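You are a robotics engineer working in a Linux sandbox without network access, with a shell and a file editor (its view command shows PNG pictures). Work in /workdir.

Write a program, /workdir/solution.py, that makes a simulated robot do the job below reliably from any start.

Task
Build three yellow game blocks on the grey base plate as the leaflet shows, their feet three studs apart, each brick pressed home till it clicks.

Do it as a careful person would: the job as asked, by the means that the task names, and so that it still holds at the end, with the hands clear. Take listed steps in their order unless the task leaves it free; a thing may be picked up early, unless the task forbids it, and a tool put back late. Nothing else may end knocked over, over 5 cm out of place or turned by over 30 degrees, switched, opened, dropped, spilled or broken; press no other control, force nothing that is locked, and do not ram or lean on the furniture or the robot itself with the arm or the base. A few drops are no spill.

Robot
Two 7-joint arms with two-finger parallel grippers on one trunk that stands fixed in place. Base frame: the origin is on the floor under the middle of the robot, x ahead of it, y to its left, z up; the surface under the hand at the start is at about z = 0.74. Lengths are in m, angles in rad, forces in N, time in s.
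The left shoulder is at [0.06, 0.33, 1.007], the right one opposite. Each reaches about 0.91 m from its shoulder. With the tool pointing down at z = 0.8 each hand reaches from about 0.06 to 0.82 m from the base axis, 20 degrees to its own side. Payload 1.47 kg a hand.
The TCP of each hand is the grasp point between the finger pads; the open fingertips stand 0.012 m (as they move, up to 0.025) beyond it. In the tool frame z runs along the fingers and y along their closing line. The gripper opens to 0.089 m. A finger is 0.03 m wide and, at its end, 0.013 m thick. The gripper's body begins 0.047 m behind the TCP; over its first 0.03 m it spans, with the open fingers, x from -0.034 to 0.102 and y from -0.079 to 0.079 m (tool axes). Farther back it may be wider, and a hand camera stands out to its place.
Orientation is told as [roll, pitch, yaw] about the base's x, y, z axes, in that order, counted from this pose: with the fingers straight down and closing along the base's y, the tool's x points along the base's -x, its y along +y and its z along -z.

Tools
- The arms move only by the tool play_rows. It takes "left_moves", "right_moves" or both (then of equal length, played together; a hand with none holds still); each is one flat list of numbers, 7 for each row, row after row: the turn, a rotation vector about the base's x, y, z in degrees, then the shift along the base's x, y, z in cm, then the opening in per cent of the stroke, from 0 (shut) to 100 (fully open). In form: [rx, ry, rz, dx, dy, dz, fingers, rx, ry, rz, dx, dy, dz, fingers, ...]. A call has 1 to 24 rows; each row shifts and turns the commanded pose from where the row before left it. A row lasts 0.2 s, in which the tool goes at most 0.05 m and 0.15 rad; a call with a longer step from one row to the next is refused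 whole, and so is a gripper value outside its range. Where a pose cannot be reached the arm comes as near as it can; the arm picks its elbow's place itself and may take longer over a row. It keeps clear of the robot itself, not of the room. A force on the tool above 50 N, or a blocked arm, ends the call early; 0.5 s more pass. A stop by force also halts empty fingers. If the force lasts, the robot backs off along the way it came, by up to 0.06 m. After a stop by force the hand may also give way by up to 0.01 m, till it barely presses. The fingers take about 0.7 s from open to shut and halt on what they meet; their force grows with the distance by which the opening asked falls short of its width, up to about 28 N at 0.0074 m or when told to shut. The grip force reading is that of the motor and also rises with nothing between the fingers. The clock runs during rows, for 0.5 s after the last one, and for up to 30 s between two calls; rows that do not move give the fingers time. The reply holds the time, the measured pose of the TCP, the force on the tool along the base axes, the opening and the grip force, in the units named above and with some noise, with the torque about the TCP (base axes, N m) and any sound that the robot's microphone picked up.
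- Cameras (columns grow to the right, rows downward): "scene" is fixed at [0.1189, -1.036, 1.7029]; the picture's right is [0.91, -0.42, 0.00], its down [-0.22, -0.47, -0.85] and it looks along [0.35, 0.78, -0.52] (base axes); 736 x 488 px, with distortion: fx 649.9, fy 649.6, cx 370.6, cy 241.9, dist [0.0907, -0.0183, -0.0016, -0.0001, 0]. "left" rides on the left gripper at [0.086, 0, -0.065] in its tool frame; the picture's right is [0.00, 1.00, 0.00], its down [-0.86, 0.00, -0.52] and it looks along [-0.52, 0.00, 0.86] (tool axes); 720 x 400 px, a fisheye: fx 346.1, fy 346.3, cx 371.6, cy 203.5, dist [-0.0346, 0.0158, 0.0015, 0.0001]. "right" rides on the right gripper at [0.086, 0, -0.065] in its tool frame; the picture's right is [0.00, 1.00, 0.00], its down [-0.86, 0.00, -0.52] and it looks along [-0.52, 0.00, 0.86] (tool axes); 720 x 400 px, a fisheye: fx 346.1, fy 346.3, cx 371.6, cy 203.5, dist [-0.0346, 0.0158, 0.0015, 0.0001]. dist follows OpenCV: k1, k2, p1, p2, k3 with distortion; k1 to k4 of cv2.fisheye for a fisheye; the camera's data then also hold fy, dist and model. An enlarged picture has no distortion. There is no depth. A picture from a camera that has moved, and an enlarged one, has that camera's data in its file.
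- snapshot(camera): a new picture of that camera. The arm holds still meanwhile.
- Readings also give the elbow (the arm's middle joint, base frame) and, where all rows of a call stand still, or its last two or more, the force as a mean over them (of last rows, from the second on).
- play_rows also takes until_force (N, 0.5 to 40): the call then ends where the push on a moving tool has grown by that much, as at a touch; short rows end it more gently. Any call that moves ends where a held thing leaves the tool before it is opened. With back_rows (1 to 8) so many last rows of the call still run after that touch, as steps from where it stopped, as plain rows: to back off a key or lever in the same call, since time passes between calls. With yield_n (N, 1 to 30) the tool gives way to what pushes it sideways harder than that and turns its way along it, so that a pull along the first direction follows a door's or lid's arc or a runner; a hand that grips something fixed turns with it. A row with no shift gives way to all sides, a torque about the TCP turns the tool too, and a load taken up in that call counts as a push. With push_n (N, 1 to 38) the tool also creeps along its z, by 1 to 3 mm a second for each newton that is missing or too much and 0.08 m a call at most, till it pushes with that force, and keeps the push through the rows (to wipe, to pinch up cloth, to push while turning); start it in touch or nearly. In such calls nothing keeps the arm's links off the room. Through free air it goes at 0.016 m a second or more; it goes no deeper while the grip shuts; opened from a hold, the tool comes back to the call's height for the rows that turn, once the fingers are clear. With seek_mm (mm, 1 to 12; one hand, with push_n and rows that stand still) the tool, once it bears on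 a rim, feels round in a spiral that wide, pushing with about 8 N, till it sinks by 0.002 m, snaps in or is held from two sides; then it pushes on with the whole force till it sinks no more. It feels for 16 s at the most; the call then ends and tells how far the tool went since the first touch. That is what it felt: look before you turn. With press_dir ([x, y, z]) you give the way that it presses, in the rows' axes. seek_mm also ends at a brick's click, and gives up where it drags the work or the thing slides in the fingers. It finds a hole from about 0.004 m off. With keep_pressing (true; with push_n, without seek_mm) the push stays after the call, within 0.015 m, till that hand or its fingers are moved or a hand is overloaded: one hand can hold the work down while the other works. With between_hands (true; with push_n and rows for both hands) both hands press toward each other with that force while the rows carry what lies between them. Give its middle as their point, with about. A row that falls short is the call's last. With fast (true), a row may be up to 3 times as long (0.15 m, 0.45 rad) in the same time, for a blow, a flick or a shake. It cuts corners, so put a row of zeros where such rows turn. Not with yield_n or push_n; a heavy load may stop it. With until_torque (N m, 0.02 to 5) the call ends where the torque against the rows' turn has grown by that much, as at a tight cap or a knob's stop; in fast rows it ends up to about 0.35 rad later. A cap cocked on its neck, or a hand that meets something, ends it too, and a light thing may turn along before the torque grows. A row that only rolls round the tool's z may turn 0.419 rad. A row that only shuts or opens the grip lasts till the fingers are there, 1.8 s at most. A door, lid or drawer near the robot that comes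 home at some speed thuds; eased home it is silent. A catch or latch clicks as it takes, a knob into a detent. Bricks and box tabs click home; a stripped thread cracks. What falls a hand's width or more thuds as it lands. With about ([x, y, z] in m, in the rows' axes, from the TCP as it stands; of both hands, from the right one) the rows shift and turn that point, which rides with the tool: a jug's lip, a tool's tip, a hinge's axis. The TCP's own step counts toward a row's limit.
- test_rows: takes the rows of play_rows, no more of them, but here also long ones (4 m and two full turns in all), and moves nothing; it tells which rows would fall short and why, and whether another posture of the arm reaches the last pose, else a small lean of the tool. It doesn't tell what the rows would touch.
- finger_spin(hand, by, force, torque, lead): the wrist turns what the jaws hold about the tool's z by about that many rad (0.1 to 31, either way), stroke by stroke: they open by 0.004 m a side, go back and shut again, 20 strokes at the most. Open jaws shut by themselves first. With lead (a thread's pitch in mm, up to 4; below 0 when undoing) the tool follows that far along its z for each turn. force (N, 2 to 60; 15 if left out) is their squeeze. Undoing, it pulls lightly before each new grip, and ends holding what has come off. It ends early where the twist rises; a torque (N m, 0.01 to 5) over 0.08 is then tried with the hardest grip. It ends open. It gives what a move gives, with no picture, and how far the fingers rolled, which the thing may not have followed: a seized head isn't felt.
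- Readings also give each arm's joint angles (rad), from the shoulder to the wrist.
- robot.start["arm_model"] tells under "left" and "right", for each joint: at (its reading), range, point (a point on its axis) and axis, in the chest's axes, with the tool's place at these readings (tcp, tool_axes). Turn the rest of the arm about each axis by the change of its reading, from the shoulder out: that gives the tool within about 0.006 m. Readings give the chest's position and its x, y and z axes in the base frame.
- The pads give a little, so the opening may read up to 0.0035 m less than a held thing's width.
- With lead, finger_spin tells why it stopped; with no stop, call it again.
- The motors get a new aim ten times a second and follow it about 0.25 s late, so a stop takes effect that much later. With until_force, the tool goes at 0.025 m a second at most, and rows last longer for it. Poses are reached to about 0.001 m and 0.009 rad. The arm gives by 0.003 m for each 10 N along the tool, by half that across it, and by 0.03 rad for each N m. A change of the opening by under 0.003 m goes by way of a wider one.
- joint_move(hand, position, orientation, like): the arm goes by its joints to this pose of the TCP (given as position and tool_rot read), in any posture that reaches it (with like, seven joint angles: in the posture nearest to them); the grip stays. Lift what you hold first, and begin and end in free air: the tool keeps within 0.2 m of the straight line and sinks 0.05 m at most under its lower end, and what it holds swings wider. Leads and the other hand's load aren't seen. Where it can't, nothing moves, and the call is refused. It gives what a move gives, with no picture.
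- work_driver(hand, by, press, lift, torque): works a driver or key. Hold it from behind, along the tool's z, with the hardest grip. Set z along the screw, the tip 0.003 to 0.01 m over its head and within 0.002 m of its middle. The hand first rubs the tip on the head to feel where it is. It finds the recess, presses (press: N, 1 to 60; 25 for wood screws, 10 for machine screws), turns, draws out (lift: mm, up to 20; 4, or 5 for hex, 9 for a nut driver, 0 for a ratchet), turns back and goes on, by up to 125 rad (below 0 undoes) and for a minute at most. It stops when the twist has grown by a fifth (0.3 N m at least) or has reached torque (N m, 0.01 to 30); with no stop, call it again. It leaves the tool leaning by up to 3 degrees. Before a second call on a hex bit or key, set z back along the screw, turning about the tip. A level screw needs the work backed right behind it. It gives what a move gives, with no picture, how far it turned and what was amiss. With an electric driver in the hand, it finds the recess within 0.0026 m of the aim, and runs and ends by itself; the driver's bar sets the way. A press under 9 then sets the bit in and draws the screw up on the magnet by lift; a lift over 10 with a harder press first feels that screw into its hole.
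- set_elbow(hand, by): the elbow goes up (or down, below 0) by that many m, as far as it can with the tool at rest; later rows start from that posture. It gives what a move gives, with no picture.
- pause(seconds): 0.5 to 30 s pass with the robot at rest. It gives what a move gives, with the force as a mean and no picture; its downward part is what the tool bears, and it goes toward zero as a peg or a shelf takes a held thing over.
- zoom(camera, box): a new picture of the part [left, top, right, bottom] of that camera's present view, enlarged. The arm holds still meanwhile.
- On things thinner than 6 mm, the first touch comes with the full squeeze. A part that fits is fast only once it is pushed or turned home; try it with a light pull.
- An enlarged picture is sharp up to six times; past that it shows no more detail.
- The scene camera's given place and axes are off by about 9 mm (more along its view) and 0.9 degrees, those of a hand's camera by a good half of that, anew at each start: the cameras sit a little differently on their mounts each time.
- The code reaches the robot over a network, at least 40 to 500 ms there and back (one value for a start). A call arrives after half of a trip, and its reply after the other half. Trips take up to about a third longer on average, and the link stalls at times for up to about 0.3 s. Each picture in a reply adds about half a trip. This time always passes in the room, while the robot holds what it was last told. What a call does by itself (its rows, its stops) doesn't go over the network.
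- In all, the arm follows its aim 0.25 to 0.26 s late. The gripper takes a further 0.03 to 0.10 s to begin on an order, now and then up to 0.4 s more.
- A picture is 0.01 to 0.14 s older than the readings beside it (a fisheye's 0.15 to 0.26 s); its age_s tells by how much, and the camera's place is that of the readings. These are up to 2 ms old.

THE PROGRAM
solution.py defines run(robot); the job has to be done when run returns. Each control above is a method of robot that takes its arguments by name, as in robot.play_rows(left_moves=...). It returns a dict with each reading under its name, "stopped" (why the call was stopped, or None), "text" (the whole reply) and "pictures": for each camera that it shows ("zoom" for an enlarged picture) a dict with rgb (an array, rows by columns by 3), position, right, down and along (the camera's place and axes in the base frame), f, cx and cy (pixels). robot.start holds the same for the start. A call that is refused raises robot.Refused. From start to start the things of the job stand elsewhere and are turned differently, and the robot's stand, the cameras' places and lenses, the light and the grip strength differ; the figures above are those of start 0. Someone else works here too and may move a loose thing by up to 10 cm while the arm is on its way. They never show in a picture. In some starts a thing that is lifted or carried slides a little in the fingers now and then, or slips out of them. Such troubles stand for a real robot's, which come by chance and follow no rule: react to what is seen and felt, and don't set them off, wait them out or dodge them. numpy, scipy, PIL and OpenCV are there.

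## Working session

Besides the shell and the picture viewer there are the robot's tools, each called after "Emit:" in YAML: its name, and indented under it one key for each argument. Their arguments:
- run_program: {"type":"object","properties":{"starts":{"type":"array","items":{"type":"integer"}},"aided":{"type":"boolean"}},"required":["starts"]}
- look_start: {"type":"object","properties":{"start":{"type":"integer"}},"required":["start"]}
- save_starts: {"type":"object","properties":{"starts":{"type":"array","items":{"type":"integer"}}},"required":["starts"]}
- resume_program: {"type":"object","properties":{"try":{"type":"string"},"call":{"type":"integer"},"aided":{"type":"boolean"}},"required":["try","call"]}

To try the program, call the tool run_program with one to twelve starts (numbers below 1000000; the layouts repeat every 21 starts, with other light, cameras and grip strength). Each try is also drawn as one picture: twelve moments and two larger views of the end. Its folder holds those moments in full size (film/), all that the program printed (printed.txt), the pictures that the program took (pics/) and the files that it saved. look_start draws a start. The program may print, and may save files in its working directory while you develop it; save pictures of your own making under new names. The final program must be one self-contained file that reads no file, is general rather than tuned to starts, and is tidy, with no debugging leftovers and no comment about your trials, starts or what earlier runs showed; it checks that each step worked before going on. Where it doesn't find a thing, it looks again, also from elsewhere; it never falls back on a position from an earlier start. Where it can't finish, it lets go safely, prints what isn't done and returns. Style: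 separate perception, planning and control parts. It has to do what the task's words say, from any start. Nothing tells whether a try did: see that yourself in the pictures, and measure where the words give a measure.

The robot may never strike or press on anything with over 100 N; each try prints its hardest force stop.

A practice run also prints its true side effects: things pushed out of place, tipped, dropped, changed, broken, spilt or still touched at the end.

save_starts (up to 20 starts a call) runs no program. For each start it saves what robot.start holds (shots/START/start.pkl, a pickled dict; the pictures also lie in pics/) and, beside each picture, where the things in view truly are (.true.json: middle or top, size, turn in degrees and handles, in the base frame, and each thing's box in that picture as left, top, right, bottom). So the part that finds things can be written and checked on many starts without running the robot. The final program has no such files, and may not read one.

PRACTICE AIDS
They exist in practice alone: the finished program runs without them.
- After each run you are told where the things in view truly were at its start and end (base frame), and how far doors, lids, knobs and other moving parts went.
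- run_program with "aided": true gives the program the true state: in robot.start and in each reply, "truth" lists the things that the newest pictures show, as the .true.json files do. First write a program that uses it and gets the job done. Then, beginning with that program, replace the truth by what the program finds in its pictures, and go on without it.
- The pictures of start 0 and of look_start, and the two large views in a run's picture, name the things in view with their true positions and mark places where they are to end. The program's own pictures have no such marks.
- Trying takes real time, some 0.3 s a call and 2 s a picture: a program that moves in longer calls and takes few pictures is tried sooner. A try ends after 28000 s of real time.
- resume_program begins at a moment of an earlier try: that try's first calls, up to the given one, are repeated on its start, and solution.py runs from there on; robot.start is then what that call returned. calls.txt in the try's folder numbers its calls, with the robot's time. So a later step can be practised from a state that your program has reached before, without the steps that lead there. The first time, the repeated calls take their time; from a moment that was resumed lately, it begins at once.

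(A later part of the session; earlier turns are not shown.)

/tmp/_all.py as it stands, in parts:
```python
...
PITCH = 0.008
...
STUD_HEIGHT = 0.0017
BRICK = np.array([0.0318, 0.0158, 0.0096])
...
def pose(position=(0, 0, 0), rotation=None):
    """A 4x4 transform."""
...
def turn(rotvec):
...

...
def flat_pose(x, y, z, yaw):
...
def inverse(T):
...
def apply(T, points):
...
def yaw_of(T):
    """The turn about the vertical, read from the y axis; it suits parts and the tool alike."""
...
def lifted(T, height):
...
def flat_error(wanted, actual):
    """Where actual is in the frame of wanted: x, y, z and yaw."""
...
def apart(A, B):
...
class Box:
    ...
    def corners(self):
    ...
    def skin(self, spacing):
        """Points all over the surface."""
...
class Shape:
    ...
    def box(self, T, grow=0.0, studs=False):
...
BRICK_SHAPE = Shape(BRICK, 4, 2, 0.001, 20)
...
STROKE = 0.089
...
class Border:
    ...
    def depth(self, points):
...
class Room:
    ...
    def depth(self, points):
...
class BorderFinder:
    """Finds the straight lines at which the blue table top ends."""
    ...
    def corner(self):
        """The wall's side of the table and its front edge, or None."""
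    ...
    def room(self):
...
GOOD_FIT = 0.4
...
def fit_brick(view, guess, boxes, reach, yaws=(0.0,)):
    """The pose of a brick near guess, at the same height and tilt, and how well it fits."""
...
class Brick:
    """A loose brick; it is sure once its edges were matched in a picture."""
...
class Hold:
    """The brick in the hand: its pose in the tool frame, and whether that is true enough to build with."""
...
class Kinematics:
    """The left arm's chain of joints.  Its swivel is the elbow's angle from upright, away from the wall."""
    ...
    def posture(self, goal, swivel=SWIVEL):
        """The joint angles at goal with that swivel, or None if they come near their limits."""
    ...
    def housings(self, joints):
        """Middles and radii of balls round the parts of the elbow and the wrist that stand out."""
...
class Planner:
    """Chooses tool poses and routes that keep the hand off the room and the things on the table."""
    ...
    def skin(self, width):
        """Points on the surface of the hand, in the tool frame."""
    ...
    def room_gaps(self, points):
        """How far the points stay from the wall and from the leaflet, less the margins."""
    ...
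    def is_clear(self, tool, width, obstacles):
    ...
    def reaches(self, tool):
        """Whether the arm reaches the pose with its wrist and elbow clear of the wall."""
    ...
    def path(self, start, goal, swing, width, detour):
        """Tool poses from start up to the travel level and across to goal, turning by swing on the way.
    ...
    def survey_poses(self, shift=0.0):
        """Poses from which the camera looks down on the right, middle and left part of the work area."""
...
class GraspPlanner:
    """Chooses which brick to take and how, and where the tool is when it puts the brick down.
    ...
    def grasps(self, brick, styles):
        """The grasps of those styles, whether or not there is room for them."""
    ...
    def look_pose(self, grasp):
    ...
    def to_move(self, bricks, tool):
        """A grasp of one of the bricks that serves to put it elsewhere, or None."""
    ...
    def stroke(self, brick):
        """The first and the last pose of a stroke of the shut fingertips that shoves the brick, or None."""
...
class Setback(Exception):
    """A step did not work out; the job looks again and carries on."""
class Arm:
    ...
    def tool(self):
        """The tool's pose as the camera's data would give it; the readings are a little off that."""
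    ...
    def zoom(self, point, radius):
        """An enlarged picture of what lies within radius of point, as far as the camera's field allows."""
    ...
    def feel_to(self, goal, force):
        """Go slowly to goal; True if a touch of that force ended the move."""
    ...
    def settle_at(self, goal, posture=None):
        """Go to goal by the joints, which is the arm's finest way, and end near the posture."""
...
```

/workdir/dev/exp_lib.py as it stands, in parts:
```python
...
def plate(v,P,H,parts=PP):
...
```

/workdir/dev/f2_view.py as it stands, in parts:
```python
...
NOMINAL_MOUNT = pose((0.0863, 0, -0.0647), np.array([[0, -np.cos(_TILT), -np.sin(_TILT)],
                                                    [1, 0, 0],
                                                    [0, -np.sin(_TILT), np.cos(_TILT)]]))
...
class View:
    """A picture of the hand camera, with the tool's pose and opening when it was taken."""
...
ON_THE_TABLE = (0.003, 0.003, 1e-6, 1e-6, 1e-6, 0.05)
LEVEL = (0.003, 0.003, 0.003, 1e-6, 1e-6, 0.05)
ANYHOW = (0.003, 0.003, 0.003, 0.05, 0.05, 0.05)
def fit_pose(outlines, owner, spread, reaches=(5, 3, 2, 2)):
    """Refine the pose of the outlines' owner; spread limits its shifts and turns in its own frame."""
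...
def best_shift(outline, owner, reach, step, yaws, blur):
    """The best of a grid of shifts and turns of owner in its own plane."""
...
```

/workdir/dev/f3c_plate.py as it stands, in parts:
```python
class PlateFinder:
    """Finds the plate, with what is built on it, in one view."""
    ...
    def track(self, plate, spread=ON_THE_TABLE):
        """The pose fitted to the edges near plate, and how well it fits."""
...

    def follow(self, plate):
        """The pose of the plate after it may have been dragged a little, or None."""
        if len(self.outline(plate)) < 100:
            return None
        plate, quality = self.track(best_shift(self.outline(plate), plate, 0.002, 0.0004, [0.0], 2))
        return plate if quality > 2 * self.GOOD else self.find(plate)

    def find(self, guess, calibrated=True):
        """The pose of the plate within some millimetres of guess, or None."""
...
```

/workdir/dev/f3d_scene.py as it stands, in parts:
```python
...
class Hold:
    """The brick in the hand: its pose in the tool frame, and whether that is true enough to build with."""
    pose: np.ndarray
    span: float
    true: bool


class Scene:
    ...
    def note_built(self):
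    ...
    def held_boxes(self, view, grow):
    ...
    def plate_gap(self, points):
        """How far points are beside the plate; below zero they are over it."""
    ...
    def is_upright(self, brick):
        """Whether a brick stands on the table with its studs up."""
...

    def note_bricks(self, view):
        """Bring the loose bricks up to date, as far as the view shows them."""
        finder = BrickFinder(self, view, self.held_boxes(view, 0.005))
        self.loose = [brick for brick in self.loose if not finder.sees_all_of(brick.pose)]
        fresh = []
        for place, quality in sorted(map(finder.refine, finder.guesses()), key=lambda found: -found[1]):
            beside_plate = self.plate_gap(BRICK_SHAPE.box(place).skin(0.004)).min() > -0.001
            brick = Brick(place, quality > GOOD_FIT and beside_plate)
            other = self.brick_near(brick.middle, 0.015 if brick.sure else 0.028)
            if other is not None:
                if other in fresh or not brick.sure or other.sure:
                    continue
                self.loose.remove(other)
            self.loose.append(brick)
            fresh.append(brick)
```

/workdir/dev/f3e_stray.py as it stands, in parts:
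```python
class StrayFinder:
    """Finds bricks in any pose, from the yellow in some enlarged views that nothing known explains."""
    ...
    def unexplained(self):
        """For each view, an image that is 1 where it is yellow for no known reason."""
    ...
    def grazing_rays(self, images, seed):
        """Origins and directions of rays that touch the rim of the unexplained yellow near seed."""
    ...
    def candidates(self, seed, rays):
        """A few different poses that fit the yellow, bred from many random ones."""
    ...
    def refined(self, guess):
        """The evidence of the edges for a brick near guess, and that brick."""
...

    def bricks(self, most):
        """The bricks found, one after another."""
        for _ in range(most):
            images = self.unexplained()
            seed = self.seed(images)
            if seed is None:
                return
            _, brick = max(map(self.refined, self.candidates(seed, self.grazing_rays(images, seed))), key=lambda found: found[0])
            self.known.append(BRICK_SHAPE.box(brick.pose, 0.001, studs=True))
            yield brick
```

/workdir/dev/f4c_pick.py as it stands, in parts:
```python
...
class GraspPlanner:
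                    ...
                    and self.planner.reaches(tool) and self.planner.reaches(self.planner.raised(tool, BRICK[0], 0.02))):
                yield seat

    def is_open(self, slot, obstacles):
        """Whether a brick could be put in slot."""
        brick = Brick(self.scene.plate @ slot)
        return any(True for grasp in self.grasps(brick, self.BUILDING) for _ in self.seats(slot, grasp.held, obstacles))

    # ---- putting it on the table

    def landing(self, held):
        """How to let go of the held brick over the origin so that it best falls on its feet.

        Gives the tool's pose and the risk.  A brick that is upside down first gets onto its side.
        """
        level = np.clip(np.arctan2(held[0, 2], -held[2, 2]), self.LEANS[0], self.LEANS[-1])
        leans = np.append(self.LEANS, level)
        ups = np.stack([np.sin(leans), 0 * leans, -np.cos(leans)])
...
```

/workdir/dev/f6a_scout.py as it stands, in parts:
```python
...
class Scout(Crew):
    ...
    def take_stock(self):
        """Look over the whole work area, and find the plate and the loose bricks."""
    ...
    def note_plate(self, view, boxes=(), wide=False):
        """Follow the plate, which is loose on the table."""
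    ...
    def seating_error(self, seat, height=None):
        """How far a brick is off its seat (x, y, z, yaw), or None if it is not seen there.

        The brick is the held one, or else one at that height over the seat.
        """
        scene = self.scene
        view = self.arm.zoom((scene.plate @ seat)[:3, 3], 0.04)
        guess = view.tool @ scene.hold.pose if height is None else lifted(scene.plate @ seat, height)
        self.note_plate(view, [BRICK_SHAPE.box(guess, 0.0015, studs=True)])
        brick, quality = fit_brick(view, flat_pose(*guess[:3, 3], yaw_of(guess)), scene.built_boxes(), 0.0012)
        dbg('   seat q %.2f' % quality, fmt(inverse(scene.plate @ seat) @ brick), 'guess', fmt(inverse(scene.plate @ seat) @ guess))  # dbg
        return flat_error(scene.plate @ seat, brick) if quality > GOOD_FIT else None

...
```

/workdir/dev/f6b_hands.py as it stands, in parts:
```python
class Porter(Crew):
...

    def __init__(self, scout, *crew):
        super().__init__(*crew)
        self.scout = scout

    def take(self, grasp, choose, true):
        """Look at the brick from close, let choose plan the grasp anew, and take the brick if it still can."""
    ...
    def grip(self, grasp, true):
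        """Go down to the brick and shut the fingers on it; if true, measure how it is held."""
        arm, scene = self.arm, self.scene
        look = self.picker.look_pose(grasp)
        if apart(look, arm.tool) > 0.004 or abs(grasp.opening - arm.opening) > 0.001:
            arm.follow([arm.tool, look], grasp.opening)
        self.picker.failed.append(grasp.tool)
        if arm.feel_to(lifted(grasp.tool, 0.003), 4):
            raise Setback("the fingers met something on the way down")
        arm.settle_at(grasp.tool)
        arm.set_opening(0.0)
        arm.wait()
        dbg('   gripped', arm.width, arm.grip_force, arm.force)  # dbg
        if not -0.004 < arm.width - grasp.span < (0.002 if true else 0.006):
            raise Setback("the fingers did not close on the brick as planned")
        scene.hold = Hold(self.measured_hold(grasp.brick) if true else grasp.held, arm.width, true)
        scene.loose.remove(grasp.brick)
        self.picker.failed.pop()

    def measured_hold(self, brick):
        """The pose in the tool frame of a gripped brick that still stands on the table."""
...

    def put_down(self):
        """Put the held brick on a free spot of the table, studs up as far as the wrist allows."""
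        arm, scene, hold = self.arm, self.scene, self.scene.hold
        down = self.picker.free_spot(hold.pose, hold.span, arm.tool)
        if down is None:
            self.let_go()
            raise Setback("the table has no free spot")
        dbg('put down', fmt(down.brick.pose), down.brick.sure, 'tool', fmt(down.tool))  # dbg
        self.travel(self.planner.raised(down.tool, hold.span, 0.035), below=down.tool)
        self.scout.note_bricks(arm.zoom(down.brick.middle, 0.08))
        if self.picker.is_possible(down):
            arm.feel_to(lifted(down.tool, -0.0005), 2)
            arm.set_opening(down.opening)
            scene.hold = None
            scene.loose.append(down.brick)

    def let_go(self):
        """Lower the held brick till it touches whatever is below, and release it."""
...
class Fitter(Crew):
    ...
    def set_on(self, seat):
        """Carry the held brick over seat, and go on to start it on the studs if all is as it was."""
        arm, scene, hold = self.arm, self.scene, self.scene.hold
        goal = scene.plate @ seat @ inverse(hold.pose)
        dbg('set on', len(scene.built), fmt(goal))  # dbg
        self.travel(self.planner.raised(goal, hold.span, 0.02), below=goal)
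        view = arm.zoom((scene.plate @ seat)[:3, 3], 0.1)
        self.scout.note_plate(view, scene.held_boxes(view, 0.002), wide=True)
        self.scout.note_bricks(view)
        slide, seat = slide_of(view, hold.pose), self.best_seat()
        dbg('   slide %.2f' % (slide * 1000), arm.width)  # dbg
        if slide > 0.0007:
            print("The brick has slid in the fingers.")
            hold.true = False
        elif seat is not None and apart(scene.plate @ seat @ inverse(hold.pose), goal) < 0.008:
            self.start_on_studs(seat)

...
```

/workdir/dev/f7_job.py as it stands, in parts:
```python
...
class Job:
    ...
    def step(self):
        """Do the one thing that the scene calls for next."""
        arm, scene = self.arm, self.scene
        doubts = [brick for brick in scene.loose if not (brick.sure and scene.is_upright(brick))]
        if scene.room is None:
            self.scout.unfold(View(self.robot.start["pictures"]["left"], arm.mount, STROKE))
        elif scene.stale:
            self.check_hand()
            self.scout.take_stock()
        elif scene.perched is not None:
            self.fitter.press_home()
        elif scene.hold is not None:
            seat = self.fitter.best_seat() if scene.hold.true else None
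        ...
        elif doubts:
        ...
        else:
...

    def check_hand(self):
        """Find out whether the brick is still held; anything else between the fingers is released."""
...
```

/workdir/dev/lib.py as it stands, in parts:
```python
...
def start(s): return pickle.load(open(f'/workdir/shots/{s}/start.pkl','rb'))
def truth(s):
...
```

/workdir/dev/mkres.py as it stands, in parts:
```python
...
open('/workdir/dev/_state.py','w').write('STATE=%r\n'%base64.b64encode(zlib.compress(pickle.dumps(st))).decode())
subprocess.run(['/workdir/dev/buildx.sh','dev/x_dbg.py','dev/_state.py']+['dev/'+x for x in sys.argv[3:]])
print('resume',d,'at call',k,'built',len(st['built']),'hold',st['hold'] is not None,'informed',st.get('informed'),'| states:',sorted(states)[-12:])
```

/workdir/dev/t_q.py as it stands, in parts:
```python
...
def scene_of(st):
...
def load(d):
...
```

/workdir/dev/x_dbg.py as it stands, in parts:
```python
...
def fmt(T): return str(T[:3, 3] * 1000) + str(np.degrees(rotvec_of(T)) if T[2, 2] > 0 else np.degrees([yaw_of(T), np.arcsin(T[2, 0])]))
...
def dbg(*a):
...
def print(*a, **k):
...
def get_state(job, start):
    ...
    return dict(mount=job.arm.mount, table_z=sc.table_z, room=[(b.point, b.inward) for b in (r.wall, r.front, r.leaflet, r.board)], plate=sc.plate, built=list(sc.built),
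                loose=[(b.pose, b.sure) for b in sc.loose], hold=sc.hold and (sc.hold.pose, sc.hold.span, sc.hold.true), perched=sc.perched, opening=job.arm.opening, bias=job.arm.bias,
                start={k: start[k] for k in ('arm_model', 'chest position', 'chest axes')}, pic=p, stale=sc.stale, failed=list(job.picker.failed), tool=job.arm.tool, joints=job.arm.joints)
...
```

```bash
cd /workdir/dev; cat lib.py; cat > t_state.py <<'E'
from t_q import *
def job_of(d,call=None):
    st0,states=pickle.load(open(f'/workdir/runs/{d}/states.pkl','rb'))
    st=states[max(k for k in states if call is None or k<=call)]
    sc=scene_of(st); sc.todo=sc.todo[len(sc.built):]; sc.loose=[Brick(*b) for b in st['loose']]; sc.hold=st['hold'] and Hold(*st['hold'])
    kin=Kinematics(st['start']); plan=Planner(kin,sc); gp=GraspPlanner(plan)
    return st,sc,kin,plan,gp
E
python3 - <<'E'
from t_state import *
st,sc,kin,plan,gp=job_of('028_start28',702)
b=sc.loose[0]; print(b.middle,np.degrees(yaw_of(b.pose)),[round(float(x.depth(b.middle)),4) for x in (sc.room.wall,sc.room.leaflet)],sc.room)
for g in gp.grasps(b,gp.MOVING):
    pts=apply(g.tool,plan.skin(g.opening)); gaps=plan.room_gaps(pts)
    if min(gaps)>-0.008:
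        q=kin.posture(g.tool); m,r=kin.housings(q) if q is not None else (None,None)
        print(np.degrees([yaw_of(g.tool),np.arcsin(g.tool[2,0])]).round(),round(g.opening,3),np.round(gaps,4),round((pts[:,2]-sc.table_z).min(),4),None if q is None else (sc.room.wall.depth(m)-r).round(3),plan.reaches(gp.look_pose(g)),plan.is_clear(gp.look_pose(g),g.opening,[]))
E
```

```text
import os,sys,pickle,json,time
sys.path.insert(0,'/workdir/dev')
import util
_src=''.join(open('/workdir/dev/'+f).read() for f in sorted(os.listdir('/workdir/dev')) if f[0]=='f' and f[1].isdigit() and f.endswith('.py'))
open('/tmp/_all.py','w').write(_src)
exec(compile(_src,'/tmp/_all.py','exec'))
np.set_printoptions(precision=3,suppress=True,linewidth=160)
def start(s): return pickle.load(open(f'/workdir/shots/{s}/start.pkl','rb'))
def truth(s):
    out={}
    for c in ('left','right','scene'):
        for t in json.load(open(f'/workdir/shots/{s}/pics/000_{c}.true.json'))['things']: out[tuple(t['centre'])]=t
    return list(out.values())
import glob
def run_pics(d):
    """list of (call index, name, picture dict with rgb, reply)"""
    log=pickle.load(open(f'/workdir/runs/{d}/log.pkl','rb'))
    files=[f for f in sorted(glob.glob(f'/workdir/runs/{d}/pics/*.png')) if not os.path.basename(f).startswith('000_')]
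    out=[]; k=0; last=log[0][2]
    for i,(n,kw,r) in enumerate(log[1:],1):
        if 'left_width' in r: last=r
        for name,p in r['pictures'].items():
            if k>=len(files): break
            f=files[k]; k+=1
            if name=='scene': continue
            p=dict(p); p['rgb']=cv2.imread(f)[...,::-1].copy(); out.append((i,name,p,{**last,**r}))
    return log,out
def run_views(d,mount=None):
    log,pics=run_pics(d)
    return log,[View(p,NOMINAL_MOUNT if mount is None else mount,r['left_width']) for i,n,p,r in pics]
def true_pose(t):
    shape=PLATE if 'plate' in t['name'] else BRICK
    return flat_pose(t['centre'][0],t['centre'][1],0.7398,np.radians(t['yaw']))
SURVEYS=['020_start17']+[f'021_start{s}' for s in (4,6,11,12,14,15,16)]
[0.743 0.535 0.745] 19.235449813947543 [0.0345, 0.0573] Room(wall=Border(point=array([0.65, 0.57]), inward=array([ 0., -1.])), front=Border(point=array([0.396, 0.335]), inward=array([1., 0.])), leaflet=Border(point=array([0.8 , 0.35]), inward=array([-1.,  0.])), board=Border(point=array([0.616, 0.106]), inward=array([0., 1.])))
[ 84. -15.] 0.045 [-0.006 -0.005] 0.003 [0.104 0.143 0.015 0.064 0.051] True True
[ 84. -15.] 0.041 [-0.006 -0.005] 0.0026 [0.104 0.143 0.015 0.064 0.051] True True
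[ 84. -30.] 0.045 [ 0.005 -0.007] 0.0029 [0.135 0.175 0.059 0.106 0.115] True True
[ 84. -30.] 0.041 [ 0.005 -0.007] 0.0025 [0.135 0.175 0.059 0.106 0.115] True True
[ 84. -30.] 0.045 [ 0.013 -0.006] 0.0029 [0.138 0.178 0.066 0.112 0.123] True True
[ 84. -30.] 0.041 [ 0.013 -0.006] 0.0025 [0.138 0.178 0.066 0.112 0.123] True True
[ 84. -38.] 0.045 [ 0.011 -0.008] 0.0028 [0.149 0.189 0.087 0.131 0.152] True True
[ 84. -38.] 0.041 [ 0.011 -0.008] 0.0024 [0.149 0.189 0.087 0.131 0.152] True True
[ 44. -30.] 0.038 [-0.008  0.031] 0.0026 None False True
[ 44. -30.] 0.034 [-0.008  0.032] 0.0023 None False True
[ 44. -38.] 0.038 [-0.007  0.029] 0.0025 None False True
[ 44. -38.] 0.034 [-0.007  0.03 ] 0.0023 None False True
[-136.   45.] 0.038 [-0.002  0.031] 0.0024 None False True
[-136.   45.] 0.034 [-0.002  0.032] 0.0022 None False True
[-136.   60.] 0.038 [0.001 0.027] 0.0023 None False True
[-136.   60.] 0.034 [0.001 0.028] 0.0021 None False True
[-136.   60.] 0.038 [0.006 0.033] 0.0023 None False True
[-136.   60.] 0.034 [0.006 0.034] 0.0021 None False True
[-136.   60.] 0.038 [0.011 0.037] 0.0023 None False True
[-136.   60.] 0.034 [0.011 0.038] 0.0021 None False True
```

```bash
cd /workdir/dev; cat t_leaf.py; python3 - <<'E'
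from t_state import *
print(set(t['name'] for t in truth(7)))
import glob
for d in sorted(glob.glob('/workdir/runs/02[6-8]*')):
    d=os.path.basename(d)
    try:
        st,sc,kin,plan,gp=job_of(d,80)
    except Exception as e: print(d,e); continue
    r=sc.room; M=np.array([b.middle for b in sc.loose])
    print(d,'wall %.3f front %.3f leaf %.3f ang %.1f board %.3f'%(r.wall.point[1],r.front.point[0],r.leaflet.point[0],np.degrees(np.arctan2(r.leaflet.inward[1],-r.leaflet.inward[0])),r.board.point[1]),'min',[round(float(b.depth(M).min()),3) for b in (r.wall,r.front,r.leaflet,r.board)])
out=[]
for s in range(20):
    st=start(s); c=BorderFinder([View(st['pictures']['left'],NOMINAL_MOUNT,STROKE)],0.74).corner()
    T=[t for t in truth(s) if 'brick' in t['name']]; M=np.array([t['centre'] for t in T]); P=[t for t in truth(s) if 'plate' in t['name']][0]
    if c: print(s,len(T),'wall',np.sort(c[0].depth(M))[[0,1,-1]],'front',np.sort(c[1].depth(M))[[0,-2,-1]],'plate',round(float(c[0].depth(P['centre'])),3),round(float(c[1].depth(P['centre'])),3),round(P['yaw']), 'abs front %.3f'%c[1].point[0])
E
```

```text
from lib import *
ims=[]
for s in range(20):
    st=start(s)
    wall,front=BorderFinder([View(st['pictures']['left'],NOMINAL_MOUNT,STROKE)],0.74).corner()
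    best=None
    for c in ('scene','right','left'):
        pic=st['pictures'][c]
        H,Y=np.meshgrid(np.arange(0.30,-0.03,-0.0013),np.arange(wall.point[1]+0.01,wall.point[1]-0.46,-0.0013),indexing='ij')
        P=np.stack([front.point[0]+0.43+0.35*H,Y,0.74+H],-1)
        uv=util.project(pic,P).astype(np.float32); h,w=pic['rgb'].shape[:2]
        ok=(uv[...,0]>0)&(uv[...,0]<w)&(uv[...,1]>0)&(uv[...,1]<h)
        area=ok.mean()*min(1,np.abs(uv[-1,0]-uv[-1,-1]).max()/300)
        if best is None or area>best[0]: best=(area,cv2.remap(pic['rgb'],uv[...,0],uv[...,1],cv2.INTER_CUBIC))
    im=best[1].copy(); cv2.putText(im,str(s),(4,20),0,0.7,(255,0,0),2); ims.append(im)
util.save('/workdir/pics/v.png',util.montage(ims,5))
{'grey base plate', 'yellow two-by-four brick'}
026_start0 [Errno 2] No such file or directory: '/workdir/runs/026_start0/states.pkl'
026_start3 wall 0.570 front 0.446 leaf 0.870 ang 4.6 board 0.104 min [0.059, 0.045, 0.066, 0.047]
027_start3 max() iterable argument is empty
028_start21 wall 0.468 front 0.444 leaf 0.858 ang -1.1 board 0.004 min [0.063, 0.035, 0.049, 0.061]
028_start22 wall 0.570 front 0.396 leaf 0.826 ang 1.1 board 0.104 min [0.04, 0.031, 0.068, 0.081]
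028_start25 wall 0.520 front 0.344 leaf 0.778 ang 0.0 board 0.056 min [0.039, 0.047, 0.092, 0.056]
028_start27 wall 0.568 front 0.394 leaf 0.804 ang 2.3 board 0.104 min [0.019, 0.036, 0.079, 0.039]
028_start28 wall 0.570 front 0.396 leaf 0.800 ang 0.0 board 0.106 min [0.035, 0.052, 0.037, 0.044]
028_start33 wall 0.520 front 0.446 leaf 0.838 ang 2.3 board 0.054 min [0.018, 0.058, 0.068, 0.039]
0 15 wall [0.058 0.059 0.399] front [0.043 0.356 0.378] plate 0.392 0.123 171 abs front 0.436
1 15 wall [0.034 0.041 0.38 ] front [0.042 0.364 0.377] plate 0.257 0.15 88 abs front 0.384
2 15 wall [0.05  0.054 0.407] front [0.049 0.341 0.352] plate 0.246 0.217 -68 abs front 0.436
3 15 wall [0.051 0.06  0.41 ] front [0.05  0.354 0.357] plate 0.278 0.126 94 abs front 0.440
4 15 wall [0.045 0.079 0.415] front [0.043 0.329 0.34 ] plate 0.239 0.059 76 abs front 0.348
5 15 wall [0.037 0.052 0.425] front [0.052 0.33  0.373] plate 0.267 0.142 -165 abs front 0.378
6 15 wall [0.012 0.07  0.42 ] front [0.051 0.33  0.335] plate 0.23 0.092 -36 abs front 0.382
7 15 wall [0.036 0.048 0.42 ] front [0.055 0.351 0.371] plate 0.238 0.144 91 abs front 0.392
8 15 wall [0.04  0.054 0.415] front [0.064 0.298 0.356] plate 0.28 0.131 -4 abs front 0.438
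9 15 wall [0.037 0.055 0.402] front [0.053 0.371 0.373] plate 0.238 0.1 62 abs front 0.436
10 15 wall [0.061 0.096 0.414] front [0.048 0.31  0.354] plate 0.191 0.091 -15 abs front 0.440
11 15 wall [0.041 0.101 0.402] front [0.056 0.351 0.377] plate 0.195 0.067 -84 abs front 0.432
12 15 wall [0.02  0.063 0.429] front [0.075 0.299 0.34 ] plate 0.254 0.157 87 abs front 0.430
13 15 wall [0.084 0.085 0.413] front [0.063 0.352 0.363] plate 0.235 0.096 156 abs front 0.390
14 15 wall [0.088 0.112 0.448] front [0.026 0.347 0.371] plate 0.257 0.096 -86 abs front 0.388
15 15 wall [0.047 0.06  0.432] front [0.073 0.308 0.371] plate 0.247 0.145 -99 abs front 0.382
16 15 wall [0.065 0.065 0.382] front [0.045 0.349 0.351] plate 0.244 0.153 90 abs front 0.436
17 15 wall [0.055 0.078 0.386] front [0.069 0.382 0.386] plate 0.247 0.159 90 abs front 0.480
18 15 wall [0.055 0.073 0.416] front [0.069 0.338 0.359] plate 0.264 0.173 -120 abs front 0.388
19 15 wall [0.07  0.088 0.414] front [0.048 0.356 0.373] plate 0.292 0.108 -171 abs front 0.340
```

```bash
cd /workdir/dev; cat > t_cover.py <<'E'
from t_state import *
def cover(d,margin=None,slope=None,shove=False,W=(0.018,0.026,0.035,0.045,0.06),L=(0.035,0.045,0.06,0.08)):
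    st,sc,kin,plan,gp=job_of(d,80)
    if margin is not None: plan.LEAFLET_MARGIN,plan.LEAFLET_SLOPE=margin,slope
    r=sc.room; sc.plate[:2,3]=(r.front.point[0]+0.1,r.wall.point[1]-0.3); T0=plan.survey_poses()[2]
    print(d,'leaflet x %.3f wall y %.3f'%(r.leaflet.point[0],r.wall.point[1]))
    for w in W:
        row=[]
        for l in L:
            p=np.linalg.solve([r.wall.inward,r.leaflet.inward],[w+r.wall.inward@r.wall.point,l+r.leaflet.inward@r.leaflet.point]); s=''
            for yaw in np.radians(range(0,180,20)):
                b=Brick(flat_pose(*p,sc.table_z,yaw)); sc.loose=[b]
                if r.wall.depth(BRICK_SHAPE.box(b.pose).corners()).min()<0.001: s+=' '; continue
                s+='.' if gp.to_move([b],T0) else 's' if shove and gp.stroke(b) else 'X'
            row.append(s)
        print('  wall %2.0f '%(w*1000),' | '.join(row),flush=True)
if __name__=='__main__':
    for d in sys.argv[1:]:
        cover(d); cover(d,0.005,0.54)
E
time python3 t_cover.py 028_start28 028_start21
```

```text
028_start28 leaflet x 0.800 wall y 0.570
  wall 18  XX.    XX | XX.    XX | XX.    XX | ...    X.
  wall 26  XX...XXX. | XX...XX.. | .X....X.. | .........
  wall 35  XX...X.X. | .X...X... | .X....... | .........
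  wall 45  X....X... | .....X... | .X....... | .........
  wall 60  X....X... | .....X... | ......... | .........
028_start28 leaflet x 0.800 wall y 0.570
  wall 18  XX.    XX | XX.    XX | XX.    XX | ...    X.
  wall 26  XX...XX.. | .X....X.. | ......X.. | .........
  wall 35  .X...X... | .X....... | ......... | .........
  wall 45  .....X... | ......... | ......... | .........
  wall 60  .....X... | ......... | ......... | .........
028_start21 leaflet x 0.858 wall y 0.468
  wall 18  XX.    XX | XX.    XX | XX.    XX | X..    X.
  wall 26  X....XXX. | .....XX.. | ......X.. | ......X..
  wall 35  X....X... | .....X... | ......... | .........
  wall 45  X....X... | .....X... | ......... | .........
  wall 60  X........ | .....X... | ......... | .........
028_start21 leaflet x 0.858 wall y 0.468
  wall 18  XX.    XX | XX.    XX | XX.    X. | X..    X.
  wall 26  .....XX.. | ......X.. | ......X.. | ......X..
  wall 35  .....X... | ......... | ......... | .........
  wall 45  .....X... | ......... | ......... | .........
  wall 60  ......... | ......... | ......... | .........
real	2m44.955s
user	2m44.777s
sys	0m0.128s
```

```bash
cd /workdir/dev; sed -n 95,272p f2_view.py; cat buildx.sh build.sh; cat _x.py
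```

```text
        ok = self.lens.covers(self.project(points), margin)
        for box in (*self.fingers, *boxes):
            ok &= ~box.hides(self.eye, points)
        return ok

    def silhouettes(self, boxes):
        """An image that is 1 where one of the boxes is and 0 elsewhere."""
        mask = np.zeros(self.rgb.shape[:2], np.uint8)
        for box in boxes:
            q = apply(inverse(self.camera), box.corners() if self.lens.fisheye is None else box.skin(0.02))
            uv = self.lens.project(q[q[:, 2] > 0.005])
            if len(uv) > 2:
                outline = cv2.convexHull(np.round(np.clip(uv, -5000, 5000) * 16).astype(np.int32))
                cv2.fillConvexPoly(mask, outline, 1, shift=4)
        return mask.astype(np.float32)

    def unroll(self, image, points, hidden):
        """The values of image where the points are, and whether they can be seen there."""
        uv = self.project(points)
        return sample(image, uv), self.lens.covers(uv) & (sample(hidden, uv) < 0.01)

    def hidden(self, boxes=(), slack=0.001):
        """An image of what the fingers and the boxes cover, all grown by slack."""
        return self.silhouettes([box.moved(np.eye(4), slack) for box in (*self.fingers, *boxes)])


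class Raster:
    """A grid of square cells over the table; rows run along x and columns along y."""

    def __init__(self, low, high, step):
        self.step = step
        self.x, self.y = (np.arange(a, b, step, dtype=np.float32) for a, b in zip(low, high))
        self.xy = np.stack(np.meshgrid(self.x, self.y, indexing="ij"), axis=-1)

    def part(self, window):
        cells = self.xy[window]
        return Raster(cells[0, 0], cells[-1, -1] + self.step / 2, self.step)

    def at(self, z):
        return np.dstack([self.xy, np.full(self.xy.shape[:2], z, np.float32)])

    def pixels(self, xy):
        return (xy - (self.x[0], self.y[0]))[..., ::-1] / self.step

    def rectangle(self, size, yaw, reach):
        """A kernel that is 1 inside a turned rectangle and 0 outside, with a soft rim."""
        cells = np.arange(-int(reach / self.step), int(reach / self.step) + 1) * self.step
        local = np.stack(np.meshgrid(cells, cells, indexing="ij"), axis=-1) @ turn(UP * yaw)[:2, :2]
        depth = (np.asarray(size[:2]) / 2 - np.abs(local)).min(axis=-1)
        return np.clip(depth / self.step + 0.5, 0, 1).astype(np.float32)


class Outline:
    """The edge points of some parts that a view should show, in the frame of their owner.

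    parts is a list of (shape, pose in the owner's frame); boxes are other things in the way.
    The edges of a part's lowest face are left out, for their shadows misplace them.
    """

    def __init__(self, view, owner, parts, boxes=()):
        solids = [shape.box(owner @ T, grow=-0.0001) for shape, T in parts]
        points, tangents, on_stud = [], [], []
        for shape, T in parts:
            world = owner @ T
            sight = apply(inverse(world), view.eye) - shape.points
            sight /= np.linalg.norm(sight, axis=1, keepdims=True)
            ok = np.maximum((sight * shape.normal1).sum(1), (sight * shape.normal2).sum(1)) > 0.15
            ok &= (shape.normal1 + shape.normal2) @ world[2, :3] > -0.6
            higher = [s.box(owner @ t, grow=0.0003, studs=True) for s, t in parts if t[2, 3] > T[2, 3] + 0.001]
            ok[ok] = view.shows(apply(world, shape.points[ok]), [*solids, *higher, *boxes], margin=6)
            points.append(apply(T, shape.points[ok]))
            tangents.append(shape.tangents[ok] @ T[:3, :3].T)
            on_stud.append(shape.on_stud[ok])
        self.view = view
        self.points, self.tangents, self.on_stud = map(np.concatenate, (points, tangents, on_stud))

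    def __len__(self):
        return len(self.points)

    def pixels(self, owner):
        """The points' pixels and the edges' normals there."""
        uv = self.view.project(apply(owner, self.points))
        along = self.view.project(apply(owner, self.points + 1e-4 * self.tangents)) - uv
        along /= np.linalg.norm(along, axis=1, keepdims=True) + 1e-12
        return uv, along[:, ::-1] * (1, -1)

    @staticmethod
    def doubled(n):
        return np.stack([n[:, 0] ** 2 - n[:, 1] ** 2, 2 * n[:, 0] * n[:, 1]], axis=1)

    def agreement(self, owner, blur=0.7):
        """Per point, how well the picture's edge direction agrees with the model's (-1 to 1)."""
        uv, n = self.pixels(owner)
        return (sample(self.view.orientation(blur), uv) * self.doubled(n)).sum(axis=1)

    def quality(self, owner, which=slice(None)):
        """The mean agreement; few points count for less."""
        values = self.agreement(owner)[which]
        return values.sum() / (len(values) + 10)

    def scores(self, owner, candidates, blur, limit=400):
        """The mean agreement for many poses near owner."""
        pick = np.random.default_rng(0).permutation(len(self))[:limit]
        doubled = self.doubled(self.pixels(owner)[1][pick])
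        seen = inverse(self.view.camera) @ candidates
        q = self.points[pick] @ seen[:, :3, :3].transpose(0, 2, 1) + seen[:, None, :3, 3]
        found = sample(self.view.orientation(blur), self.view.lens.project(q))
        return (found * doubled).sum(axis=(1, 2)) / (len(pick) + 1)

    def match(self, owner, reach):
        """Find the picture's edge across each point, within reach pixels."""
        uv, n = self.pixels(owner)
        steps = np.arange(-reach - 1.5, reach + 1.6, 0.5)
        line = uv[:, None] + steps[None, :, None] * n[:, None]
        along = (n[:, ::-1] * (1, -1))[:, None]
        profile = sum(sample(self.view.log, line + s * along) for s in (-1, 0, 1)) / 3
        slope = np.linalg.norm(profile[:, 2:] - profile[:, :-2], axis=2)
        left, mid, right = slope[:, :-2], slope[:, 1:-1], slope[:, 2:]
        steps = steps[2:-2]
        merit = ((mid >= left) & (mid > right)) * mid / (mid + 0.05) * np.exp(-(steps / reach) ** 2)
        best = (np.arange(len(uv)), merit.argmax(axis=1))
        bend = np.minimum(left[best] - 2 * mid[best] + right[best], -1e-9)
        offset = steps[best[1]] + 0.25 * np.clip((left[best] - right[best]) / bend, -1, 1)
        self.normals, self.found = n, uv + offset[:, None] * n
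        self.weights = (merit[best] > 0) * mid[best] ** 2 / (mid[best] ** 2 + 0.03 ** 2)

    def errors(self, owner):
        return ((self.view.project(apply(owner, self.points)) - self.found) * self.normals).sum(axis=1)


def fit_edges(outlines, place, spread, reaches=(5, 3, 2, 2)):
    """Fit parameters, a priori zero with the given spread, so that outlines lie on the pictures' edges.

    place(parameters, outline) gives the pose of an outline's owner.
    """
    spread = np.asarray(spread, float)
    x = np.zeros(len(spread))

    def errors(v):
        return np.concatenate([o.errors(place(v, o)) for o in outlines])

    for reach in reaches:
        for o in outlines:
            o.match(place(x, o), reach)
        weights = np.concatenate([o.weights for o in outlines])
        e = errors(x)
        J = np.stack([(errors(x + d) - e) / 1e-5 for d in 1e-5 * np.eye(len(x))], axis=1) * spread
        step = np.zeros(len(x))
        for _ in range(6):
            w = 0.25 * weights / (1 + ((e + J @ step) / (0.3 * reach)) ** 2)
            step = -np.linalg.solve(J.T @ (J * w[:, None]) + np.eye(len(x)), J.T @ (w * e) + x / spread)
        x = x + step * spread
    return x


ON_THE_TABLE = (0.003, 0.003, 1e-6, 1e-6, 1e-6, 0.05)
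LEVEL = (0.003, 0.003, 0.003, 1e-6, 1e-6, 0.05)
ANYHOW = (0.003, 0.003, 0.003, 0.05, 0.05, 0.05)


def fit_pose(outlines, owner, spread, reaches=(5, 3, 2, 2)):
    """Refine the pose of the outlines' owner; spread limits its shifts and turns in its own frame."""
    return owner @ small_pose(fit_edges(outlines, lambda x, _: owner @ small_pose(x), spread, reaches))


def best_shift(outline, owner, reach, step, yaws, blur):
    """The best of a grid of shifts and turns of owner in its own plane."""
    grid = np.arange(-reach, reach + step / 2, step)
    shifts = np.array([(x, y, 0) for x in grid for y in grid])
    best, best_score = owner, -np.inf
    for yaw in yaws:
        turned = owner @ flat_pose(0, 0, 0, yaw)
        candidates = np.repeat(turned[None], len(shifts), axis=0)
        candidates[:, :3, 3] = apply(owner, shifts)
        scores = outline.scores(turned, candidates, blur)
        if scores.max() > best_score:
            best, best_score = candidates[scores.argmax()], scores.max()
    return best
#!/bin/bash
cd /workdir; cat dev/f[0-9]*.py dev/harness.py "$@" > solution.py
#!/bin/bash
cd /workdir; cat dev/f[0-9]*.py | grep -v '# dbg$' > solution.py
```

```bash
cd /workdir/dev; cp -r /workdir/dev /tmp/dev_028; python3 - <<'E'
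import re
def sub(f,a,b,n=1):
    s=open(f).read(); assert s.count(a)>=1,(f,a); assert n!=1 or s.count(a)==1,(f,a,s.count(a)); open(f,'w').write(s.replace(a,b))
# --- seating error: guess follows the plate
sub('f6a_scout.py','''        guess = view.tool @ scene.hold.pose if height is None else lifted(scene.plate @ seat, height)
        self.note_plate(view, [BRICK_SHAPE.box(guess, 0.0015, studs=True)])
''','''        self.note_plate(view, [BRICK_SHAPE.box(lifted(scene.plate @ seat, 0.001), 0.002, studs=True)])
        guess = view.tool @ scene.hold.pose if height is None else lifted(scene.plate @ seat, height)
''')
# --- plate finder
sub('f3c_plate.py','''    def follow(self, plate):
        """The pose of the plate after it may have been dragged a little, or None."""
        if len(self.outline(plate)) < 100:
            return None
        plate, quality = self.track(best_shift(self.outline(plate), plate, 0.002, 0.0004, [0.0], 2))
        return plate if quality > 2 * self.GOOD else self.find(plate)
''','''    def near(self, plate, spread=ON_THE_TABLE):
        """The same for a plate that may be up to two millimetres off."""
        outline = self.outline(plate)
        return self.track(best_shift(outline, plate, 0.002, 0.0004, [0.0], 2) if len(outline) else plate, spread)

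    def follow(self, plate):
        """The pose of the plate after it may have been dragged a little, or None."""
        plate, quality = self.near(plate)
        return plate if quality > 2 * self.GOOD else self.find(plate)
''')
sub('f6a_scout.py','''    def note_bricks(self, view):
''','''    def plate_hangs(self, start):
        """Whether the plate has come along with the held brick since the tool was at start."""
        scene = self.scene
        view = self.arm.zoom((start @ scene.hold.pose)[:3, 3], 0.07)
        finder = PlateFinder(scene, view, scene.held_boxes(view, 0.003))
        lying = finder.find(scene.plate)
        hanging = finder.near(view.tool @ inverse(start) @ scene.plate, ANYHOW)[1]
        dbg('   hangs? lying', lying is not None and (round(finder.track(lying)[1], 2), fmt(inverse(scene.plate) @ lying)), 'hanging %.2f' % hanging)  # dbg
        if lying is None or finder.track(lying)[1] < hanging:
            return True
        scene.plate = lying
        return False

    def note_bricks(self, view):
''')
sub('f3d_scene.py','''    """The brick in the hand: its pose in the tool frame, and whether that is true enough to build with."""
    pose: np.ndarray
    span: float
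    true: bool
''','''    """The brick in the hand."""
    pose: np.ndarray        # in the tool frame
    span: float
    true: bool              # whether the pose is known well enough to build with
    caught: bool            # whether it may be caught on studs
''')
sub('f6b_hands.py','''        scene.hold = Hold(self.measured_hold(grasp.brick) if true else grasp.held, arm.width, true)
''','''        held = self.measured_hold(grasp.brick) if true else grasp.held
        scene.hold = Hold(held, arm.width, true, caught=not scene.is_upright(grasp.brick) and scene.plate_gap(grasp.brick.middle) < 0.02)
''')
sub('f6b_hands.py','''    def put_down(self):
''','''    def lift_off(self):
        """Lift the held brick off the studs; if the light plate comes along, pry the two apart."""
        arm, scene, start = self.arm, self.scene, self.arm.tool
        clear = lifted(start, 0.008)
        arm.settle_at(clear)
        for angle in self.PRYING_ANGLES:
            if not self.scout.plate_hangs(start):
                scene.hold.caught = False
                return
            print("The plate hangs on the brick; it is pried off.")
            scene.stale = True
            arm.feel_to(self.picker.prying(clear, scene.hold.pose, angle), 15)
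            dbg('   pry', arm.force, arm.stopped, fmt(inverse(clear) @ arm.tool))  # dbg
            arm.follow([arm.tool, clear])
        self.let_go()
        raise Setback("a brick does not come off the plate")

    def put_down(self):
''')
sub('f6b_hands.py','''    def __init__(self, scout, *crew):
        super().__init__(*crew)
        self.scout = scout

    def take(''','''    PRYING_ANGLES = np.radians([12, 18, 24, 24])

    def __init__(self, scout, *crew):
        super().__init__(*crew)
        self.scout = scout

    def take(''')
sub('f6b_hands.py','''        hold.true = False
        if arm.feel_to(above''','''        hold.true, hold.caught = False, True
        if arm.feel_to(above''')
sub('f4c_pick.py','''    # ---- putting it on the table
''','''    def prying(self, tool, held, angle):
        """The tool tipped about the held brick so that the far end of a plate that hangs on it goes down."""
        plate, pivot = self.scene.plate, pose((tool @ held)[:3, 3])
        side = 1 if (inverse(plate) @ pivot)[0, 3] < 0 else -1
        return pivot @ pose(rotation=turn(plate[:3, 1] * side * angle)) @ inverse(pivot) @ tool

    # ---- putting it on the table
''')
sub('f7_job.py','''        elif scene.stale:
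            self.check_hand()
            self.scout.take_stock()
''','''        elif scene.hold is not None and scene.hold.caught:
            self.porter.lift_off()
        elif scene.stale:
            self.scout.take_stock()
''')
sub('f7_job.py','''        if scene.room is None:
            self.scout.unfold''','''        if scene.stale:
            self.check_hand()
        if scene.room is None:
            self.scout.unfold''')
# --- strays on the blocks
sub('f3e_stray.py','''    def bricks(self, most):
        """The bricks found, one after another."""
        for _ in range(most):
            images = self.unexplained()
            seed = self.seed(images)
            if seed is None:
                return
            _, brick = max(map(self.refined, self.candidates(seed, self.grazing_rays(images, seed))), key=lambda found: found[0])
            self.known''','''    def by_its_yellow(self):
        """A brick where there is unexplained yellow, or None."""
        images = self.unexplained()
        seed = self.seed(images)
        if seed is None:
            return None
        return max(map(self.refined, self.candidates(seed, self.grazing_rays(images, seed))), key=lambda found: found[0])[1]

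    def on_a_block(self):
        """A brick on or near the next seat of a block, where its yellow hardly stands out; or None."""
        found = []
        for slot, height, view in itertools.product(self.scene.todo[:3], (0, STUD_HEIGHT), self.views):
            guess = lifted(self.scene.plate @ slot, height)
            if np.linalg.norm(self.places[:, :2] - guess[:2, 3], axis=1).min() < PITCH:
                guess, quality = fit_brick(view, guess, self.known, 0.004, np.radians([-12, -6, 0, 6, 12]))
                found += [self.refined(guess)] if quality > GOOD_FIT else []
        return max((pair for pair in found if pair[1].sure), key=lambda pair: pair[0], default=(0, None))[1]

    def bricks(self, most):
        """The bricks found, one after another."""
        for _ in range(most):
            brick = self.on_a_block() or self.by_its_yellow()
            if brick is None:
                return
            self.known''')
sub('x_dbg.py','(sc.hold.pose, sc.hold.span, sc.hold.true)','(sc.hold.pose, sc.hold.span, sc.hold.true, sc.hold.caught)')
sub('t_state.py',"Hold(*st['hold'])","Hold(*(st['hold']+(False,))[:4])")
E
cat t_stray.py; cat > t_exam.py <<'E'
from t_state import *
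def exam(d,call,drop=0):
    """re-run the stray search of the look_round that ended at call"""
    st,sc,kin,plan,gp=job_of(d,call-1); _,_,pics=load(d); views=[v for i,n,v,r in pics if i<=call][-3:]
    sc.plate=PlateFinder(sc,views[-1]).find(sc.plate)
    plate=fit_pose([PlateFinder(sc,v).outline(sc.plate) for v in views],sc.plate,LEVEL)
    for v in views: v.tool=lifted(v.tool,sc.table_z-plate[2,3])
    sc.plate=lifted(plate,sc.table_z-plate[2,3])
    for _ in range(drop): sc.todo.insert(0,sc.built.pop())
    if drop<0: sc.note_built()
    doubts=[b for b in sc.loose if not b.sure]; point=doubts[0].middle if doubts else sc.plate[:3,3]; radius=0.06 if doubts else 0.1
    if not doubts: sc.todo=sc.todo+[s@pose((0,0,BRICK[2])) for s in sc.built[-3:]]
    t=time.time(); f=StrayFinder(sc,views,point,radius)
    print(d,call,drop,[(b.sure,[(flat_error(sc.plate@s,b.pose)*(1000,1000,1000,57.3)).round(2) for s in sc.todo[:3] if apart(sc.plate@s,b.pose)<0.02] or b.middle) for b in f.bricks(3)],'%.1fs'%(time.time()-t),flush=True)
if __name__=='__main__':
    for d,c in (('028_start21',401),('028_start22',320),('028_start33',569),('028_start33',652),('028_start28',690)): exam(d,c); exam(d,c,-1)
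    for d,c in (('028_start22',739),('028_start25',794),('028_start27',779),('028_start33',884)): exam(d,c); exam(d,c,3)
E
python3 t_exam.py
```

```text
from t_q import *
from replay import overlay,show
st,states,pics=load('027_start3'); ims=[]
byn={k+1:p for k,p in enumerate(pics)}
for nums,pt in (((3,4,5),(0.560,0.283)),((24,25,26),(0.54,0.38)),((29,30,31),(0.76,0.50))):
    sc=scene_of(st); sc.built=[]; views=[byn[n][2] for n in nums]
    sc.plate=flat_pose(0.555,0.288,sc.table_z,np.radians(91))
    P=PlateFinder(sc,views[0]).find(sc.plate); print(P is not None)
    if P is not None: sc.plate=P
    t0=time.time(); f=StrayFinder(sc,views,np.array([*pt,sc.table_z]),0.06); B=list(f.bricks(6)); print(time.time()-t0)
    for b in B: print(b.sure,b.middle*1000,'tilt %.0f'%np.degrees(np.arccos(b.pose[2,2])),'yaw %.0f'%np.degrees(np.arctan2(b.pose[1,0],b.pose[0,0])))
    for v in views:
        im=cv2.convertScaleAbs(v.rgb.clip(0,255).astype(np.uint8),alpha=1.2)
        for b in B:
            o=Outline(v,b.pose,ONE_BRICK)
            for p in o.pixels(b.pose)[0]: cv2.circle(im,(int(round(p[0])),int(round(p[1]))),1,(0,0,255) if b.sure else (255,0,0),-1)
        ims.append(cv2.resize(im,(520,520),interpolation=cv2.INTER_AREA))
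show(ims,3)
028_start21 401 0 [(True, [array([-0.08,  0.34, -0.1 , -0.04])])] 3.0s
028_start21 401 -1 [] 1.3s
028_start22 320 0 [(True, [array([ 0.02, -0.03,  0.03, -0.13])])] 1.9s
028_start22 320 -1 [] 1.3s
028_start33 569 0 [(True, [array([-0.  , -0.08, -0.24, -0.  ])]), (True, [array([-0.38,  0.18,  0.43, -0.76])])] 4.5s
028_start33 569 -1 [] 1.9s
028_start33 652 0 [(True, [array([ 0.19, -0.62,  1.64,  0.16])])] 3.0s
028_start33 652 -1 [] 1.5s
028_start28 690 0 [(True, [array([ 0.07, -0.1 ,  1.4 , -0.01])])] 2.7s
028_start28 690 -1 [] 1.2s
028_start22 739 0 [(True, [array([-0.14, -0.25, -0.13, -0.1 ]), array([-0.14, -0.25, -0.13, -0.1 ])]), (True, [array([-0.1 , -0.04, -0.01, -0.15]), array([-0.1 , -0.04, -0.01, -0.15])]), (True, [array([-0.08,  0.02, -0.02, -0.05]), array([-0.08,  0.02, -0.02, -0.05])])] 5.3s
028_start22 739 3 [(True, [array([ 0.07,  0.05, -0.03,  0.07])]), (True, [array([-0.03, -0.03, -0.06, -0.17])]), (True, [array([-1.02,  0.07,  2.68,  0.11])])] 6.6s
028_start25 794 0 [(True, [array([-0.23, -0.42,  0.06,  0.06]), array([-0.23, -0.42,  0.06,  0.06])])] 3.9s
028_start25 794 3 [(True, [array([ 0.03, -0.2 , -0.16,  0.04])]), (True, [array([-0.01, -0.07, -0.01,  0.09])]), (np.False_, [array([1.55, 2.3 , 7.08, 3.31])])] 7.7s
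028_start27 779 0 [(True, [array([-0.38,  0.02, -0.09,  0.54]), array([-0.38,  0.02, -0.09,  0.54])]), (np.False_, array([0.396, 0.28 , 0.757])), (np.False_, array([0.378, 0.281, 0.753]))] 7.5s
028_start27 779 3 [(True, [array([ 0.15,  0.24, -0.09,  0.1 ])]), (True, [array([-0.19,  0.16, -0.09,  0.05])]), (np.False_, array([0.396, 0.28 , 0.757]))] 8.3s
028_start33 884 0 [(True, [array([-0.  , -0.02, -0.01,  0.14]), array([-0.  , -0.02, -0.01,  0.14])]), (True, [array([-0.27, -0.49,  0.43, -0.5 ]), array([-0.27, -0.49,  0.43, -0.5 ])])] 4.9s
028_start33 884 3 [(True, [array([-0.03, -0.06,  0.  ,  0.05])]), (True, [array([0.03, 0.08, 0.02, 0.04])]), (True, [array([   0.24,    0.07,   16.04, -178.8 ])])] 8.2s
```

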